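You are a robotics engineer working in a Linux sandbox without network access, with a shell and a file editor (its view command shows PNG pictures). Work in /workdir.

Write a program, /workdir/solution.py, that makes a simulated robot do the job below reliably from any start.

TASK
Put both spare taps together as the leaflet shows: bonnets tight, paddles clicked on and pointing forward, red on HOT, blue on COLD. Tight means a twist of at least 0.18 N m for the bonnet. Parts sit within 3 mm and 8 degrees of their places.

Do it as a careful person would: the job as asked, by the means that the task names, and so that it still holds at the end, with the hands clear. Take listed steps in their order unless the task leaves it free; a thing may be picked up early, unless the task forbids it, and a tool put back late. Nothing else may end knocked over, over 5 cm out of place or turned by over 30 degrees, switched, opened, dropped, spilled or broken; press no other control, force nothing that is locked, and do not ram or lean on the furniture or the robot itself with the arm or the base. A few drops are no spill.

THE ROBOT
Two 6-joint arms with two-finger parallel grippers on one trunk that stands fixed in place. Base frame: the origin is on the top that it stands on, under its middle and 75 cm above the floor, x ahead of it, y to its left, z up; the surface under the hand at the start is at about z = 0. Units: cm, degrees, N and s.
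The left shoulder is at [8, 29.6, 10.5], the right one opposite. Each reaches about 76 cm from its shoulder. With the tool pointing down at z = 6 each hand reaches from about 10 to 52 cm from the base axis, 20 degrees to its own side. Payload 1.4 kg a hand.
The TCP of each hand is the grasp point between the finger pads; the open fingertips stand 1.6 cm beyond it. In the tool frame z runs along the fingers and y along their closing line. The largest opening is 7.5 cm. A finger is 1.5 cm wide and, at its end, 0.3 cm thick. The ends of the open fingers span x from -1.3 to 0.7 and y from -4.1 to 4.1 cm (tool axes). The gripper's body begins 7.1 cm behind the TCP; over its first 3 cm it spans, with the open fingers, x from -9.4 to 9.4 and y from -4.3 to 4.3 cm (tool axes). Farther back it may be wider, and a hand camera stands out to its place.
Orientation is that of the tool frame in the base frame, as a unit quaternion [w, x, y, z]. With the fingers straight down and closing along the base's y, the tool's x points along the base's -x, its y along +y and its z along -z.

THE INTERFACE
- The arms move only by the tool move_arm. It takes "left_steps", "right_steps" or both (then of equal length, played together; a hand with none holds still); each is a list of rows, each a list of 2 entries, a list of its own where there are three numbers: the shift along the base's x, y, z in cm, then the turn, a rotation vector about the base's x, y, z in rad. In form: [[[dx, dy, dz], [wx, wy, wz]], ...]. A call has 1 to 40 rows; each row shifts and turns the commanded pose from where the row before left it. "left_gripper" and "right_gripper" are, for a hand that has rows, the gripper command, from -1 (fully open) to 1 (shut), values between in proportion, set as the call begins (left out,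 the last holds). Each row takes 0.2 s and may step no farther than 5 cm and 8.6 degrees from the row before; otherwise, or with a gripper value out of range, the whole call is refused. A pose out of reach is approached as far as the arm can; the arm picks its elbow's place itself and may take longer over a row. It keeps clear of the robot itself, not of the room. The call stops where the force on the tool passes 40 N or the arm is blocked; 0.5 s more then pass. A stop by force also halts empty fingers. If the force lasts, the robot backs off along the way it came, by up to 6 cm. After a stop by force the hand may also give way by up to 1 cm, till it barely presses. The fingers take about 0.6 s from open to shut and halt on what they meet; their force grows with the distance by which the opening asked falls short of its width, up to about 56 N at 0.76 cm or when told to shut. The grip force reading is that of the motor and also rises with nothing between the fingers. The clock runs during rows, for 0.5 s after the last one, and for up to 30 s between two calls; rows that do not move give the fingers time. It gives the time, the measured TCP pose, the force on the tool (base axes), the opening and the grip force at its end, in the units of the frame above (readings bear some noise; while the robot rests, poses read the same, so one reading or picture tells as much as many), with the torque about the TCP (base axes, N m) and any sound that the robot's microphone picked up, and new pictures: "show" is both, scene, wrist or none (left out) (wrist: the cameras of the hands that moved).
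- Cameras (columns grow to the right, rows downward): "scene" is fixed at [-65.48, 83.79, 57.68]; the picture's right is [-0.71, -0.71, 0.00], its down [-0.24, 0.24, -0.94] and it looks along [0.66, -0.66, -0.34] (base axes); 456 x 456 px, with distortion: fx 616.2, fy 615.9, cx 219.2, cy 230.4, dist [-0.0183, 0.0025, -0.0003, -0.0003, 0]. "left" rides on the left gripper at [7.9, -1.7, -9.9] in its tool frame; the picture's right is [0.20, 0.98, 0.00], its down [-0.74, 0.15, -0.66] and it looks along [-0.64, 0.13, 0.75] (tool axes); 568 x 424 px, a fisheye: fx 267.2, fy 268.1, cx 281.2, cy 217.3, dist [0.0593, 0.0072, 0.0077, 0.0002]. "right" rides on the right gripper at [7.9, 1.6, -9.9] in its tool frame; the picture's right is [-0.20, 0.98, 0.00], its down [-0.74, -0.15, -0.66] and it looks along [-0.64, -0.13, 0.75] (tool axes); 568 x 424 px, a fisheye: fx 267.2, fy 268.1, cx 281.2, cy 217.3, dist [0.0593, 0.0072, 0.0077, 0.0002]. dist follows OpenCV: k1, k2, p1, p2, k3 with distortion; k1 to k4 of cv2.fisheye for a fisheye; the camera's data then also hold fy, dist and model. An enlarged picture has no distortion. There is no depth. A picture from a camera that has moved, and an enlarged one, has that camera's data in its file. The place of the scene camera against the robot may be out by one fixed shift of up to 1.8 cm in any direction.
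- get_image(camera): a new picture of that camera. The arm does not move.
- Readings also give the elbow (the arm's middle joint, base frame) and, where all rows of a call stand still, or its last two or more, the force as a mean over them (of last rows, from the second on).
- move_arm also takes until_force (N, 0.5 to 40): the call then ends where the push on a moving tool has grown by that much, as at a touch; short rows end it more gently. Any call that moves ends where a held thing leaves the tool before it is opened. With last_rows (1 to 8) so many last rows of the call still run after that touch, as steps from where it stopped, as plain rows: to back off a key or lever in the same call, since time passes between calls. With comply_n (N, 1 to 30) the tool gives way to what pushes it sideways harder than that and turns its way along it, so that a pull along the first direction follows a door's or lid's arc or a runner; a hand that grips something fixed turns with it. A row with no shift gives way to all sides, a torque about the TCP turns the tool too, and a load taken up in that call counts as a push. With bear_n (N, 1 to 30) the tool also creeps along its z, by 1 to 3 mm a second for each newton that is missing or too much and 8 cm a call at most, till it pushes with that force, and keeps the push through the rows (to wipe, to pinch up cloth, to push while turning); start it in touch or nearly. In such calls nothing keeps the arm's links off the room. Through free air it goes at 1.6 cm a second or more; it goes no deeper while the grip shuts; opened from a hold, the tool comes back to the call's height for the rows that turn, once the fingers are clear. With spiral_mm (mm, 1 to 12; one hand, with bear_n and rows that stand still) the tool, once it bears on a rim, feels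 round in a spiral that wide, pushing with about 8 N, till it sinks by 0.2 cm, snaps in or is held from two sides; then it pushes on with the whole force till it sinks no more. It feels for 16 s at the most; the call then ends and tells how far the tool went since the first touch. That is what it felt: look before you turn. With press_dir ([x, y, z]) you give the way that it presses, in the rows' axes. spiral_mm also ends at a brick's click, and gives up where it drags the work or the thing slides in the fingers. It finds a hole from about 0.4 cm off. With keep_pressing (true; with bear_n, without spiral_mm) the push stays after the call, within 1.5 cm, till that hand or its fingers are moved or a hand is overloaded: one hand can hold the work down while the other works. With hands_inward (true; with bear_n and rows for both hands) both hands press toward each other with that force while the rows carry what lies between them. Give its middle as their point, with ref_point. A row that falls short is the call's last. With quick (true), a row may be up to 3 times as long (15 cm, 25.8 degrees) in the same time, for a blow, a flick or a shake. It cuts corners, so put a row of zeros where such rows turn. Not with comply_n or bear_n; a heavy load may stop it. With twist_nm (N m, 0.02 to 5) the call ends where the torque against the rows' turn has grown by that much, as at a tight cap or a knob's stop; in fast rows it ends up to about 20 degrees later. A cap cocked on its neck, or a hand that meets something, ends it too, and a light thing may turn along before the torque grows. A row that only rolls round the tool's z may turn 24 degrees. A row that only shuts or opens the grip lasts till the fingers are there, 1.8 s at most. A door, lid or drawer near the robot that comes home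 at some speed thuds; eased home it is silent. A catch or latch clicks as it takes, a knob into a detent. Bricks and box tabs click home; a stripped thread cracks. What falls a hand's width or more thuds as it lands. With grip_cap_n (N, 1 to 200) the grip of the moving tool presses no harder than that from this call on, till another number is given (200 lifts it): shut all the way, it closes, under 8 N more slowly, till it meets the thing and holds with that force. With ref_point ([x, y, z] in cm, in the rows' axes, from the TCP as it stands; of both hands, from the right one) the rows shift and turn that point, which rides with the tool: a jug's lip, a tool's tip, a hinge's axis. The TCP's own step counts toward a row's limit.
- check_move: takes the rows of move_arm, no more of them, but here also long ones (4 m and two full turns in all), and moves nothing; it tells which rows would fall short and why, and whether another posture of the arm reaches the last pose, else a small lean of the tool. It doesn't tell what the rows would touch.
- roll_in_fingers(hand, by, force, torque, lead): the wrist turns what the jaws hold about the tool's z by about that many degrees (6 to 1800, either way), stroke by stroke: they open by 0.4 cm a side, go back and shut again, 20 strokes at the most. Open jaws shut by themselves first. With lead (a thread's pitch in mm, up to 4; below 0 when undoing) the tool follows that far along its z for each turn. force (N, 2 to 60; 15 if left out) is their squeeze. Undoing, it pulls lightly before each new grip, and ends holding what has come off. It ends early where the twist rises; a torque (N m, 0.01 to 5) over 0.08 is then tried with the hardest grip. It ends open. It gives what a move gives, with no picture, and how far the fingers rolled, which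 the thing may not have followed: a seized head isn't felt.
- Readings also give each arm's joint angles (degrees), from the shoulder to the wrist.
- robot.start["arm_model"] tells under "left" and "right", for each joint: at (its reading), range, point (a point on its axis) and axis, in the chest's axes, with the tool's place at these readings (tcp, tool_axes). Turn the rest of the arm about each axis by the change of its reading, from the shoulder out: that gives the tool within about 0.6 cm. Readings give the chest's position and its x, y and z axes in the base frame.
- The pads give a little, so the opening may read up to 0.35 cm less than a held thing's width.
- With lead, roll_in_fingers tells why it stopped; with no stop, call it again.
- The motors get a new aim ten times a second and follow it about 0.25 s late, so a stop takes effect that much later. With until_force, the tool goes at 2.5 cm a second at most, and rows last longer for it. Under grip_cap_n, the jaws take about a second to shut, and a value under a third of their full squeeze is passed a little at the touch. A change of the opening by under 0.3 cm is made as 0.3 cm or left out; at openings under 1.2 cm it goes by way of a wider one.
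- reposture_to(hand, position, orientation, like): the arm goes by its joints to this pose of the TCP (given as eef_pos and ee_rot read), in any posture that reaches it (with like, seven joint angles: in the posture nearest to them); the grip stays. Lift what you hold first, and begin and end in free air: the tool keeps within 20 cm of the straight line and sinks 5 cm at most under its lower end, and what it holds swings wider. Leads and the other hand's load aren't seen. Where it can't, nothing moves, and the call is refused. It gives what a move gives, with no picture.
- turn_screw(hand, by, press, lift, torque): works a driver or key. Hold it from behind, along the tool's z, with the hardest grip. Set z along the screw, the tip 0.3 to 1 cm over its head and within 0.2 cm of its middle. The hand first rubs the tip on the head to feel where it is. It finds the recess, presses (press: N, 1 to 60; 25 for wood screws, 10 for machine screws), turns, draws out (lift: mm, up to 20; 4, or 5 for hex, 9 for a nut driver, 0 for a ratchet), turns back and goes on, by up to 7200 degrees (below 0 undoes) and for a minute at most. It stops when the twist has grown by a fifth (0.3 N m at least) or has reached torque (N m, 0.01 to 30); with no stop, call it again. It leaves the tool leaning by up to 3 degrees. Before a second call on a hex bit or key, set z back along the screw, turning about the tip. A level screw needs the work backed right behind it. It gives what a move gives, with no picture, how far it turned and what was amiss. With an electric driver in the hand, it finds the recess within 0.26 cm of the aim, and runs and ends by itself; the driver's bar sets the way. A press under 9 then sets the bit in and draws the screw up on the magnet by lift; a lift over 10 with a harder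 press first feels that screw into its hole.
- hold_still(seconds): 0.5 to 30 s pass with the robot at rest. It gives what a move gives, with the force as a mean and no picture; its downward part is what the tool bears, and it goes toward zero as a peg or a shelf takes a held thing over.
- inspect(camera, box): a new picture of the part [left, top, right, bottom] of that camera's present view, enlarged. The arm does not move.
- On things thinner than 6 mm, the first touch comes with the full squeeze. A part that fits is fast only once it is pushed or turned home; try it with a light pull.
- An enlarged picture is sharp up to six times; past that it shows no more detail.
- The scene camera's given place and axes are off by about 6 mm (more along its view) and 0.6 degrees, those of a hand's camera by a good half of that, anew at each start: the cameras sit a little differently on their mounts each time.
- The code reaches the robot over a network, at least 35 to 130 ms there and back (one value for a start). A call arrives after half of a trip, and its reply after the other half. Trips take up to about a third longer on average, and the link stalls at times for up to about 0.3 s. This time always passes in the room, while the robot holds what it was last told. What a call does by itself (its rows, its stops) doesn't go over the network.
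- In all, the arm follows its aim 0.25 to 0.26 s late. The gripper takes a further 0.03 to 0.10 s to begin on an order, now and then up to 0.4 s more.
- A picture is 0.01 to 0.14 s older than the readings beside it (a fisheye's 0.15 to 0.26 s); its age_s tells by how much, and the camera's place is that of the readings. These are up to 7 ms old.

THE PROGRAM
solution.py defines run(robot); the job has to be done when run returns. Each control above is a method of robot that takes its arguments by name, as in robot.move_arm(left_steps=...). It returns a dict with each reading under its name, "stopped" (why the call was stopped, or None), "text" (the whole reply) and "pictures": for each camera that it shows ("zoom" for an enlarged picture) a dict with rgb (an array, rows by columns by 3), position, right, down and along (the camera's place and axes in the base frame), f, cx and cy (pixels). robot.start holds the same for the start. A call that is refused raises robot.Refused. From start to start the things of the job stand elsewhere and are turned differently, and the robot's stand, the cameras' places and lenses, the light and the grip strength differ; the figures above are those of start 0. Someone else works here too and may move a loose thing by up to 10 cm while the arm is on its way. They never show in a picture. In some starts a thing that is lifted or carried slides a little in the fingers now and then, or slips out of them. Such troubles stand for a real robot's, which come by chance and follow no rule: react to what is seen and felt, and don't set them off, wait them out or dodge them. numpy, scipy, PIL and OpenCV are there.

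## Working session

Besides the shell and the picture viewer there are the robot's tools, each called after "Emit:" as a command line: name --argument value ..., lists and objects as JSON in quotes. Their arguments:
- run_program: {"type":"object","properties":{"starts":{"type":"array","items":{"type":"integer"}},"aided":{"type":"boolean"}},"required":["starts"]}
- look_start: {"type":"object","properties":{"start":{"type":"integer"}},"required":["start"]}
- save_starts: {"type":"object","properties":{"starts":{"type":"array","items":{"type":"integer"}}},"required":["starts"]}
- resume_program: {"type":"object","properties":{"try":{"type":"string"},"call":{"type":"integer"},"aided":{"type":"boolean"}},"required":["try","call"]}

Start 0 reads:
time_s: 0.0
left_eef_pos: [30.02, 24.18, 13.14]
left_ee_rot: [0.001, 0.003, 1.0, -0.003]
left_contact_force: [0.0, 0.0, 0.2]
left_wrist_torque: [-0.01, 0.03, 0.01]
left_opening: 7.51
left_finger_force: 0.0
left_joint angles: [11.4, 3.8, 0.0, 99.2, 76.9, 89.8, 11.2]
left_elbow: [9.72, 29.3, 36.78]
right_eef_pos: [39.76, -29.75, 13.12]
right_ee_rot: [0.0, 0.002, 1.0, 0.003]
right_contact_force: [-0.3, 0.6, 0.0]
right_wrist_torque: [-0.01, 0.01, -0.02]
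right_opening: 7.51
right_finger_force: 0.0
right_joint angles: [0.2, 24.8, 0.0, 72.9, 82.3, 89.7, 0.4]
right_elbow: [19.12, -29.91, 34.49]
chest position: [-0.01, 0.0, 10.49]
chest axes: [[1.0, 0.0, 0.0], [0.0, 1.0, 0.0], [0.0, 0.0, 1.0]]
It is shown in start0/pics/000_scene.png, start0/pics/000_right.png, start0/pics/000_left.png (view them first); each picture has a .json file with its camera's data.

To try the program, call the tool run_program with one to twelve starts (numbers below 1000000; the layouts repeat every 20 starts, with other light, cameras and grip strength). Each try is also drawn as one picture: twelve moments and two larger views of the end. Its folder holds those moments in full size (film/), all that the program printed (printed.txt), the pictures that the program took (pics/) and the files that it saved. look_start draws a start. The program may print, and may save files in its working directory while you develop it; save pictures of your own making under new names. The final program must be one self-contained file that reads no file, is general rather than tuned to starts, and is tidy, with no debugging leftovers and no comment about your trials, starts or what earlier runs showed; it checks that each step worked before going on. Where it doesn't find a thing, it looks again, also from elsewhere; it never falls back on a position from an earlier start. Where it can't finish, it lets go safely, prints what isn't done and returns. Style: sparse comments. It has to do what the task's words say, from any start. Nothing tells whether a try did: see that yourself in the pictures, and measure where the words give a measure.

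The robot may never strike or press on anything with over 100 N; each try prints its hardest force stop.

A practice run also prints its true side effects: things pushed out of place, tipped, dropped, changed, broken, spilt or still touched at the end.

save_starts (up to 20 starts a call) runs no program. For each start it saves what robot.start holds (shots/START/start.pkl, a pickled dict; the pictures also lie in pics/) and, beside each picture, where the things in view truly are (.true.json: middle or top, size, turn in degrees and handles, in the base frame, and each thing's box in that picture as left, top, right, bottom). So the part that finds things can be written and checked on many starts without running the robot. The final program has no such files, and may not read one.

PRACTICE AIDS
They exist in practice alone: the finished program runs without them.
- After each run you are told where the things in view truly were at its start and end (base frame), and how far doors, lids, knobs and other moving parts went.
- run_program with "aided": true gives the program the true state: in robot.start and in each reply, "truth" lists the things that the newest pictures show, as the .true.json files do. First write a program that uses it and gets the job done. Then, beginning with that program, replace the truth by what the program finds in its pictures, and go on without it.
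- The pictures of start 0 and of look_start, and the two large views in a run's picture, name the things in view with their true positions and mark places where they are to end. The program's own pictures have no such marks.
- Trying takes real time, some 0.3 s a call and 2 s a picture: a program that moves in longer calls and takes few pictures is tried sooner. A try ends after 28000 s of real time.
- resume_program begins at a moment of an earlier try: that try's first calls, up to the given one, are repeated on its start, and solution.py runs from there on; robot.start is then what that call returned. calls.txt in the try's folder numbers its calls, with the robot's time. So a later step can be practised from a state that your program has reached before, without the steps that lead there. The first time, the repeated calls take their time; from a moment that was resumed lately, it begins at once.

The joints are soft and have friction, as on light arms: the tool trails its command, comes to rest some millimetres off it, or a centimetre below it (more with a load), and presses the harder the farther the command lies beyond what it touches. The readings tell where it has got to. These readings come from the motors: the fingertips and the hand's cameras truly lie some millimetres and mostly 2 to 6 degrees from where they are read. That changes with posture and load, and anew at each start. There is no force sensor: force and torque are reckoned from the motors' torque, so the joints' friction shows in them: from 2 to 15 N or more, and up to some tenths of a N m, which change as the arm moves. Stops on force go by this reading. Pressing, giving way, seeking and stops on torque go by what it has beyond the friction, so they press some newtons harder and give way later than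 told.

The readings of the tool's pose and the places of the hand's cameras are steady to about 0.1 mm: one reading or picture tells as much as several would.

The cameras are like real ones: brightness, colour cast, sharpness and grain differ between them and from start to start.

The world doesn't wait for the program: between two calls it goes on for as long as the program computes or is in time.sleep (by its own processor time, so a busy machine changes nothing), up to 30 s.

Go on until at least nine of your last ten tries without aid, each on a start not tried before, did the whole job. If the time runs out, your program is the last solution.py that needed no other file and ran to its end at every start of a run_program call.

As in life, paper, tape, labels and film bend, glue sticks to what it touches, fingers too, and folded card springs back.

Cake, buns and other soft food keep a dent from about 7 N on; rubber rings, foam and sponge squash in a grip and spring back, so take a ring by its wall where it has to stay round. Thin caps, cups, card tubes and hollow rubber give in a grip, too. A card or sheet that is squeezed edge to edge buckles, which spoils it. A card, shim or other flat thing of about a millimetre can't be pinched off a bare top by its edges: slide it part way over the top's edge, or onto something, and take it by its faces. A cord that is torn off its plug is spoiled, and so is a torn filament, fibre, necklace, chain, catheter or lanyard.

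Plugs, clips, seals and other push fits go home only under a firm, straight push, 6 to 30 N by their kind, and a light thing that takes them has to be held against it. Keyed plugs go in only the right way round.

```bash
cd /workdir; ls -laR . | head -50; cat start0/pics/*.json; nproc; free -g
```

```text
.:
total 16
drwxr-xr-x  4 agent agent 4096 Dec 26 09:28 .
drwxr-xr-x 22 root  root  4096 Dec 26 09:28 ..
drwxr-xr-x  2 agent agent 4096 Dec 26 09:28 pics
drwxr-xr-x  3 agent agent 4096 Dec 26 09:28 start0

./pics:
total 8
drwxr-xr-x 2 agent agent 4096 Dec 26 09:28 .
drwxr-xr-x 4 agent agent 4096 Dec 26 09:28 ..

./start0:
total 12
drwxr-xr-x 3 agent agent 4096 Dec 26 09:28 .
drwxr-xr-x 4 agent agent 4096 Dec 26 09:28 ..
drwxr-xr-x 2 agent agent 4096 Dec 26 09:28 pics

./start0/pics:
total 936
drwxr-xr-x 2 agent agent   4096 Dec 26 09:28 .
drwxr-xr-x 3 agent agent   4096 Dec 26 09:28 ..
-rw-r--r-- 1 agent agent    270 Jan  1  1970 000_left.json
-rw-r--r-- 1 agent agent 334222 Jan  1  1970 000_left.png
-rw-r--r-- 1 agent agent    272 Jan  1  1970 000_right.json
-rw-r--r-- 1 agent agent 284562 Jan  1  1970 000_right.png
-rw-r--r-- 1 agent agent    275 Jan  1  1970 000_scene.json
-rw-r--r-- 1 agent agent 313313 Jan  1  1970 000_scene.png
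{"position": [22.11, 22.58, 23.07], "right": [-0.1972, 0.9804, -0.0044], "down": [0.7383, 0.1515, 0.6573], "along": [0.645, 0.1263, -0.7537], "f": 267.2, "cx": 281.2, "cy": 217.3, "fy": 268.1, "dist": [0.0593, 0.0072, 0.0077, 0.0002], "model": "fisheye", "age_s": 0.213}{"position": [31.78, -28.21, 23.11], "right": [0.2077, 0.9782, 0.0057], "down": [0.7374, -0.1604, 0.6563], "along": [0.6429, -0.1322, -0.7545], "f": 267.2, "cx": 281.2, "cy": 217.3, "fy": 268.1, "dist": [0.0593, 0.0072, 0.0077, 0.0002], "model": "fisheye", "age_s": 0.197}{"position": [-65.48, 83.79, 57.68], "right": [-0.707, -0.7072, 0.0], "down": [-0.2435, 0.2434, -0.9389], "along": [0.664, -0.6638, -0.3443], "f": 616.2, "cx": 219.2, "cy": 230.4, "fy": 615.9, "dist": [-0.0183, 0.0025, -0.0003, -0.0003, 0], "model": "radial", "age_s": 0.041}2
               total        used        free      shared  buff/cache   available
Mem:               3           0           3           0           0           3
Swap:              0           0           0
```

View /workdir/start0/pics/000_scene.png

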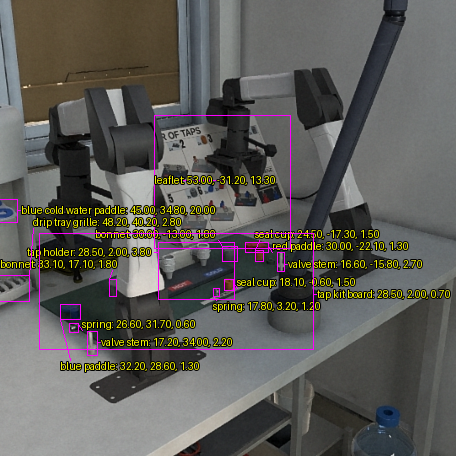

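View /workdir/start0/pics/000_right.png

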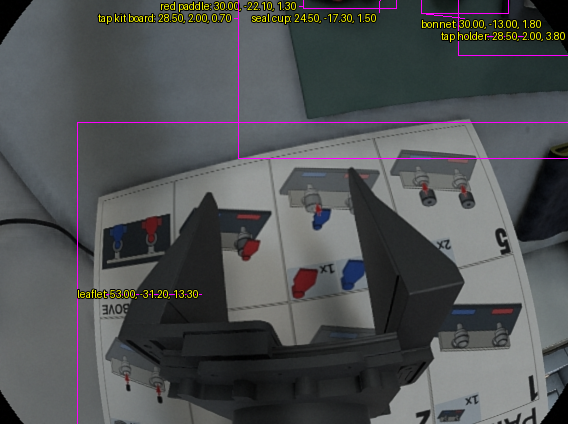

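View /workdir/start0/pics/000_left.png

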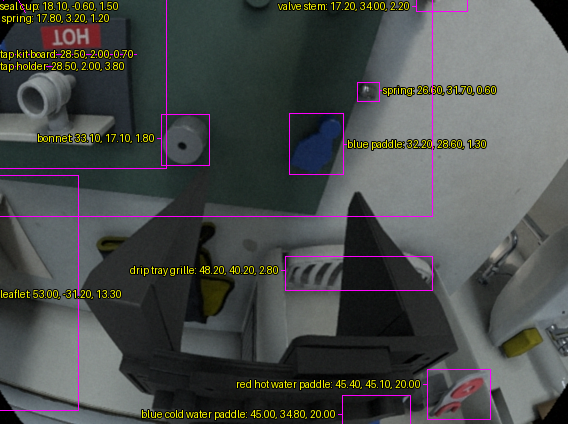

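Emit:
save_starts --starts '[0,1,2,3,4,5,6,7,8,9,10,11,12,13,14,15,16,17,18,19]'

```text
shots/0: start.pkl, pics/000_scene.true.json, pics/000_right.true.json, pics/000_left.true.json
shots/1: start.pkl, pics/000_scene.true.json, pics/000_right.true.json, pics/000_left.true.json
shots/2: start.pkl, pics/000_scene.true.json, pics/000_right.true.json, pics/000_left.true.json
shots/3: start.pkl, pics/000_scene.true.json, pics/000_right.true.json, pics/000_left.true.json
shots/4: start.pkl, pics/000_scene.true.json, pics/000_right.true.json, pics/000_left.true.json
shots/5: start.pkl, pics/000_scene.true.json, pics/000_right.true.json, pics/000_left.true.json
shots/6: start.pkl, pics/000_scene.true.json, pics/000_right.true.json, pics/000_left.true.json
shots/7: start.pkl, pics/000_scene.true.json, pics/000_right.true.json, pics/000_left.true.json
shots/8: start.pkl, pics/000_scene.true.json, pics/000_right.true.json, pics/000_left.true.json
shots/9: start.pkl, pics/000_scene.true.json, pics/000_right.true.json, pics/000_left.true.json
shots/10: start.pkl, pics/000_scene.true.json, pics/000_right.true.json, pics/000_left.true.json
shots/11: start.pkl, pics/000_scene.true.json, pics/000_right.true.json, pics/000_left.true.json
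shots/12: start.pkl, pics/000_scene.true.json, pics/000_right.true.json, pics/000_left.true.json
shots/13: start.pkl, pics/000_scene.true.json, pics/000_right.true.json, pics/000_left.true.json
shots/14: start.pkl, pics/000_scene.true.json, pics/000_right.true.json, pics/000_left.true.json
shots/15: start.pkl, pics/000_scene.true.json, pics/000_right.true.json, pics/000_left.true.json
shots/16: start.pkl, pics/000_scene.true.json, pics/000_right.true.json, pics/000_left.true.json
shots/17: start.pkl, pics/000_scene.true.json, pics/000_right.true.json, pics/000_left.true.json
shots/18: start.pkl, pics/000_scene.true.json, pics/000_right.true.json, pics/000_left.true.json
shots/19: start.pkl, pics/000_scene.true.json, pics/000_right.true.json, pics/000_left.true.json
```

Emit:
look_start --start 1

```text
time_s: 0.0
left_eef_pos: [30.02, 24.23, 13.16]
left_ee_rot: [0.001, 0.001, 1.0, -0.002]
left_contact_force: [0.4, -0.2, -0.2]
left_wrist_torque: [0.0, 0.04, 0.0]
left_opening: 7.5
left_finger_force: 0.1
left_joint angles: [11.4, 3.8, 0.0, 99.2, 76.9, 89.8, 11.2]
left_elbow: [9.71, 29.29, 36.79]
right_eef_pos: [39.83, -29.76, 13.09]
right_ee_rot: [0.002, 0.003, 1.0, 0.002]
right_contact_force: [-0.2, 0.4, -0.5]
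right_wrist_torque: [-0.01, 0.01, -0.02]
right_opening: 7.5
right_finger_force: 0.1
right_joint angles: [0.2, 24.8, 0.0, 72.8, 82.1, 89.8, 0.5]
right_elbow: [19.1, -30.02, 34.49]
chest position: [-0.01, -0.01, 10.52]
chest axes: [[1.0, 0.0, 0.0], [0.0, 1.0, 0.0], [0.0, 0.0, 1.0]]
pictures: runs/002_start1/pics/000_scene.png, runs/002_start1/pics/000_right.png, runs/002_start1/pics/000_left.png
```

```bash
cd /workdir; ls shots/0 shots/0/pics; cat shots/0/pics/000_scene.true.json; echo; cat shots/0/pics/000_left.true.json; python3 -c "
import pickle
s=pickle.load(open('shots/0/start.pkl','rb'))
for k,v in s.items():
    if k=='pictures':
        for c,p in v.items(): print(c,{a:(b if a!='rgb' else b.shape) for a,b in p.items()})
    else: print(k,v)
"; python3 -V; pip list 2>/dev/null
```

```text
shots/0:
pics
start.pkl

shots/0/pics:
000_left.json
000_left.png
000_left.true.json
000_right.json
000_right.png
000_right.true.json
000_scene.json
000_scene.png
000_scene.true.json
{"time_s": 0.0, "things": [{"name": "seal cup", "centre": [18.1, -0.6, 1.5], "size": [1.9, 1.9, 2.0], "yaw": 68.0, "tilt": 0, "foot_top_z": [0.5, 2.5], "box": [224, 279, 233, 290]}, {"name": "valve stem", "centre": [17.2, 34.0, 2.2], "size": [1.7, 1.7, 4.4], "yaw": -167.0, "tilt": 0, "foot_top_z": [0.0, 4.4], "box": [87, 331, 97, 355]}, {"name": "spring", "centre": [26.6, 31.7, 0.6], "size": [1.2, 1.2, 1.4], "yaw": -180.0, "tilt": 90, "foot_top_z": [-0.2, 1.4], "box": [69, 323, 78, 332]}, {"name": "seal cup", "centre": [24.5, -17.3, 1.5], "size": [1.9, 1.9, 2.0], "yaw": 142.0, "tilt": 0, "foot_top_z": [0.5, 2.5], "box": [255, 250, 263, 261]}, {"name": "valve stem", "centre": [16.6, -15.8, 2.7], "size": [1.7, 1.7, 4.4], "yaw": -138.0, "tilt": 0, "foot_top_z": [0.5, 4.9], "box": [277, 252, 284, 271]},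 {"name": "spring", "centre": [17.8, 3.2, 1.2], "size": [1.2, 1.2, 1.4], "yaw": 103.0, "tilt": 0, "foot_top_z": [0.5, 1.9], "box": [213, 288, 219, 296]}, {"name": "bonnet", "centre": [33.1, 17.1, 1.8], "size": [3.3, 3.3, 2.6], "yaw": 162.0, "tilt": 0, "foot_top_z": [0.5, 3.1], "box": [109, 279, 116, 296]}, {"name": "red paddle", "centre": [30.0, -22.1, 1.3], "size": [3.4, 5.9, 1.6], "yaw": -12.0, "tilt": 0, "foot_top_z": [0.5, 2.1], "box": [245, 242, 268, 252]}, {"name": "bonnet", "centre": [30.0, -13.0, 1.8], "size": [3.3, 3.3, 2.6], "yaw": -90.0, "tilt": 0, "foot_top_z": [0.5, 3.1], "box": [222, 246, 237, 261]}, {"name": "blue paddle", "centre": [32.2, 28.6, 1.3], "size": [3.4, 5.9, 1.6], "yaw": 77.0, "tilt": 0, "foot_top_z": [0.5, 2.1], "box": [60, 304, 80, 319]}, {"name": "leaflet", "centre": [53.0, -31.2, 13.3], "size": [42.0, 19.3, 26.5], "yaw": -90.0, "tilt": 0, "foot_top_z": [0.0, 26.5], "box": [154, 115, 290, 248]}, {"name": "blue cold water paddle", "centre": [45.0, 34.8, 20.0], "handles": [[43.3, 34.8, 19.8]], "moves": "turns", "axis": [-0.04, -1.0, 0.0], "pivot": [48.0, 34.7, 20.8], "now": -0.0, "shut_open": [0.0, 20.0], "box": [-17, 199, 17, 222]}, {"name": "tap holder", "centre": [28.5, 2.0, 3.8], "size": [20.0, 10.0, 6.6], "yaw": -90.0, "tilt": 0, "foot_top_z": [0.5, 7.1], "box": [158, 242, 234, 299]}, {"name": "tap kit board", "centre": [28.5, 2.0, 0.7], "size": [58.0, 25.0, 1.4], "yaw": -90.0, "tilt": 0, "foot_top_z": [0.0, 1.4], "box": [39, 233, 313, 349]}, {"name": "drip tray grille", "centre": [48.2, 40.2, 2.8], "size": [21.7, 6.4, 0.4], "yaw": -92.0, "tilt": 0, "foot_top_z": [2.6, 2.9], "box": [-20, 275, 29, 301]}, {"name": "red hot water paddle", "centre": [45.4, 45.1, 20.0], "handles": [[43.7, 45.1, 19.8]], "moves": "turns", "axis": [-0.04, -1.0, 0.0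], "pivot": [48.4, 44.9, 20.8], "now": -0.0, "shut_open": [0.0, 20.0]}]}
{"time_s": 0.0, "things": [{"name": "seal cup", "centre": [18.1, -0.6, 1.5], "size": [1.9, 1.9, 2.0], "yaw": 68.0, "tilt": 0, "foot_top_z": [0.5, 2.5], "box": [0, -41, 7, -30]}, {"name": "valve stem", "centre": [17.2, 34.0, 2.2], "size": [1.7, 1.7, 4.4], "yaw": -167.0, "tilt": 0, "foot_top_z": [0.0, 4.4], "box": [416, -25, 467, 11]}, {"name": "spring", "centre": [26.6, 31.7, 0.6], "size": [1.2, 1.2, 1.4], "yaw": -180.0, "tilt": 90, "foot_top_z": [-0.2, 1.4], "box": [357, 82, 379, 101]}, {"name": "seal cup", "centre": [24.5, -17.3, 1.5], "size": [1.9, 1.9, 2.0], "yaw": 142.0, "tilt": 0, "foot_top_z": [0.5, 2.5]}, {"name": "valve stem", "centre": [16.6, -15.8, 2.7], "size": [1.7, 1.7, 4.4], "yaw": -138.0, "tilt": 0, "foot_top_z": [0.5, 4.9]}, {"name": "spring", "centre": [17.8, 3.2, 1.2], "size": [1.2, 1.2, 1.4], "yaw": 103.0, "tilt": 0, "foot_top_z": [0.5, 1.9], "box": [2, -71, 49, -29]}, {"name": "bonnet", "centre": [33.1, 17.1, 1.8], "size": [3.3, 3.3, 2.6], "yaw": 162.0, "tilt": 0, "foot_top_z": [0.5, 3.1], "box": [161, 114, 209, 165]}, {"name": "red paddle", "centre": [30.0, -22.1, 1.3], "size": [3.4, 5.9, 1.6], "yaw": -12.0, "tilt": 0, "foot_top_z": [0.5, 2.1]}, {"name": "bonnet", "centre": [30.0, -13.0, 1.8], "size": [3.3, 3.3, 2.6], "yaw": -90.0, "tilt": 0, "foot_top_z": [0.5, 3.1]}, {"name": "blue paddle", "centre": [32.2, 28.6, 1.3], "size": [3.4, 5.9, 1.6], "yaw": 77.0, "tilt": 0, "foot_top_z": [0.5, 2.1], "box": [289, 113, 343, 174]}, {"name": "leaflet", "centre": [53.0, -31.2, 13.3], "size": [42.0, 19.3, 26.5], "yaw": -90.0, "tilt": 0, "foot_top_z": [0.0, 26.5], "box": [-53, 175, 78, 410]}, {"name": "blue cold water paddle", "centre": [45.0, 34.8, 20.0], "handles": [[43.3, 34.8, 19.8]], "moves":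 "turns", "axis": [-0.04, -1.0, 0.0], "pivot": [48.0, 34.7, 20.8], "now": -0.0, "shut_open": [0.0, 20.0], "box": [342, 395, 410, 435]}, {"name": "tap holder", "centre": [28.5, 2.0, 3.8], "size": [20.0, 10.0, 6.6], "yaw": -90.0, "tilt": 0, "foot_top_z": [0.5, 7.1], "box": [-52, -35, 166, 168]}, {"name": "tap kit board", "centre": [28.5, 2.0, 0.7], "size": [58.0, 25.0, 1.4], "yaw": -90.0, "tilt": 0, "foot_top_z": [0.0, 1.4], "box": [-54, -111, 432, 216]}, {"name": "drip tray grille", "centre": [48.2, 40.2, 2.8], "size": [21.7, 6.4, 0.4], "yaw": -92.0, "tilt": 0, "foot_top_z": [2.6, 2.9], "box": [285, 256, 432, 290]}, {"name": "red hot water paddle", "centre": [45.4, 45.1, 20.0], "handles": [[43.7, 45.1, 19.8]], "moves": "turns", "axis": [-0.04, -1.0, 0.0], "pivot": [48.4, 44.9, 20.8], "now": -0.0, "shut_open": [0.0, 20.0], "box": [427, 369, 490, 419]}]}stopped None
text time_s: 0.0
left_eef_pos: [30.02, 24.18, 13.14]
left_ee_rot: [0.001, 0.003, 1.0, -0.003]
left_contact_force: [0.0, 0.0, 0.2]
left_wrist_torque: [-0.01, 0.03, 0.01]
left_opening: 7.51
left_finger_force: 0.0
left_joint angles: [11.4, 3.8, 0.0, 99.2, 76.9, 89.8, 11.2]
left_elbow: [9.72, 29.3, 36.78]
right_eef_pos: [39.76, -29.75, 13.12]
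right_ee_rot: [0.0, 0.002, 1.0, 0.003]
right_contact_force: [-0.3, 0.6, 0.0]
right_wrist_torque: [-0.01, 0.01, -0.02]
right_opening: 7.51
right_finger_force: 0.0
right_joint angles: [0.2, 24.8, 0.0, 72.9, 82.3, 89.7, 0.4]
right_elbow: [19.12, -29.91, 34.49]
chest position: [-0.01, 0.0, 10.49]
chest axes: [[1.0, 0.0, 0.0], [0.0, 1.0, 0.0], [0.0, 0.0, 1.0]]
time_s 0.0
left_eef_pos [30.02, 24.18, 13.14]
left_ee_rot [0.001, 0.003, 1.0, -0.003]
left_contact_force [0.0, 0.0, 0.2]
left_wrist_torque [-0.01, 0.03, 0.01]
left_opening 7.51
left_finger_force 0.0
left_joint angles [11.4, 3.8, 0.0, 99.2, 76.9, 89.8, 11.2]
left_elbow [9.72, 29.3, 36.78]
right_eef_pos [39.76, -29.75, 13.12]
right_ee_rot [0.0, 0.002, 1.0, 0.003]
right_contact_force [-0.3, 0.6, 0.0]
right_wrist_torque [-0.01, 0.01, -0.02]
right_opening 7.51
right_finger_force 0.0
right_joint angles [0.2, 24.8, 0.0, 72.9, 82.3, 89.7, 0.4]
right_elbow [19.12, -29.91, 34.49]
chest position [-0.01, 0.0, 10.49]
chest axes [[1.0, 0.0, 0.0], [0.0, 1.0, 0.0], [0.0, 0.0, 1.0]]
scene {'position': array([-65.48,  83.79,  57.68]), 'right': array([-0.707 , -0.7072,  0.    ]), 'down': array([-0.2435,  0.2434, -0.9389]), 'along': array([ 0.664 , -0.6638, -0.3443]), 'f': 616.2, 'cx': 219.2, 'cy': 230.4, 'fy': 615.9, 'dist': array([-0.0183,  0.0025, -0.0003, -0.0003,  0.    ]), 'model': 'radial', 'age_s': 0.041, 'rgb': (456, 456, 3)}
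right {'position': array([ 31.78, -28.21,  23.11]), 'right': array([0.2077, 0.9782, 0.0057]), 'down': array([ 0.7374, -0.1604,  0.6563]), 'along': array([ 0.6429, -0.1322, -0.7545]), 'f': 267.2, 'cx': 281.2, 'cy': 217.3, 'fy': 268.1, 'dist': array([0.0593, 0.0072, 0.0077, 0.0002]), 'model': 'fisheye', 'age_s': 0.197, 'rgb': (424, 568, 3)}
left {'position': array([22.11, 22.58, 23.07]), 'right': array([-0.1972,  0.9804, -0.0044]), 'down': array([0.7383, 0.1515, 0.6573]), 'along': array([ 0.645 ,  0.1263, -0.7537]), 'f': 267.2, 'cx': 281.2, 'cy': 217.3, 'fy': 268.1, 'dist': array([0.0593, 0.0072, 0.0077, 0.0002]), 'model': 'fisheye', 'age_s': 0.213, 'rgb': (424, 568, 3)}
arm_model {'left': {'at': [11.42, 3.79, 0.0, 99.22, 76.89, 89.76, 11.17], 'range': [[-148.0, 173.0], [-88.0, 118.0], [0.0, 0.0], [2.0, 175.0], [-88.0, 88.0], [2.0, 178.0], [-118.0, 118.0]], 'point': [[6.0, 30.0, -4.09], [7.96, 29.6, 0.0], [7.96, 29.6, 0.0], [9.67, 29.26, 26.35], [34.39, 24.26, 26.68], [38.28, 23.48, 19.28], [34.41, 24.24, 15.75]], 'axis': [[0.0, 0.0, -1.0], [0.198, 0.9802, 0.0], [0.0, 0.0, 0.0], [0.198, 0.9802, 0.0], [0.198, 0.9802, 0.0], [0.9802, -0.198, 0.0018], [-0.0009, 0.0044, 1.0]], 'slides': [False, False, False, False, False, False, False], 'tcp': [30.02, 24.21, 2.64], 'tool_axes': [[-1.0, 0.0045, -0.001], [0.0045, 1.0, -0.0044], [0.0009, -0.0044, -1.0]]}, 'right': {'at': [0.23, 24.8, 0.0, 72.88, 82.32, 89.67, 0.42], 'range': [[-148.0, 173.0], [-88.0, 118.0], [0.0, 0.0], [2.0, 175.0], [-88.0, 88.0], [2.0, 178.0], [-118.0, 118.0]], 'point': [[6.0, -30.0, -4.09], [8.0, -29.99, 0.0], [8.0, -29.99, 0.0], [19.08, -29.95, 23.97], [44.16, -29.85, 26.64], [48.11, -29.83, 19.24], [44.16, -29.83, 15.71]], 'axis': [[0.0, 0.0, 1.0], [-0.004, 1.0, 0.0], [0.0, 0.0, 0.0], [-0.004, 1.0, 0.0], [-0.004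, 1.0, 0.0], [-1.0, -0.004, 0.0001], [-0.0001, 0.0057, -1.0]], 'slides': [False, False, False, False, False, False, False], 'tcp': [39.76, -29.74, 2.61], 'tool_axes': [[-1.0, 0.0033, 0.0001], [0.0033, 1.0, 0.0057], [-0.0001, 0.0057, -1.0]]}}
Python 3.13.15
```

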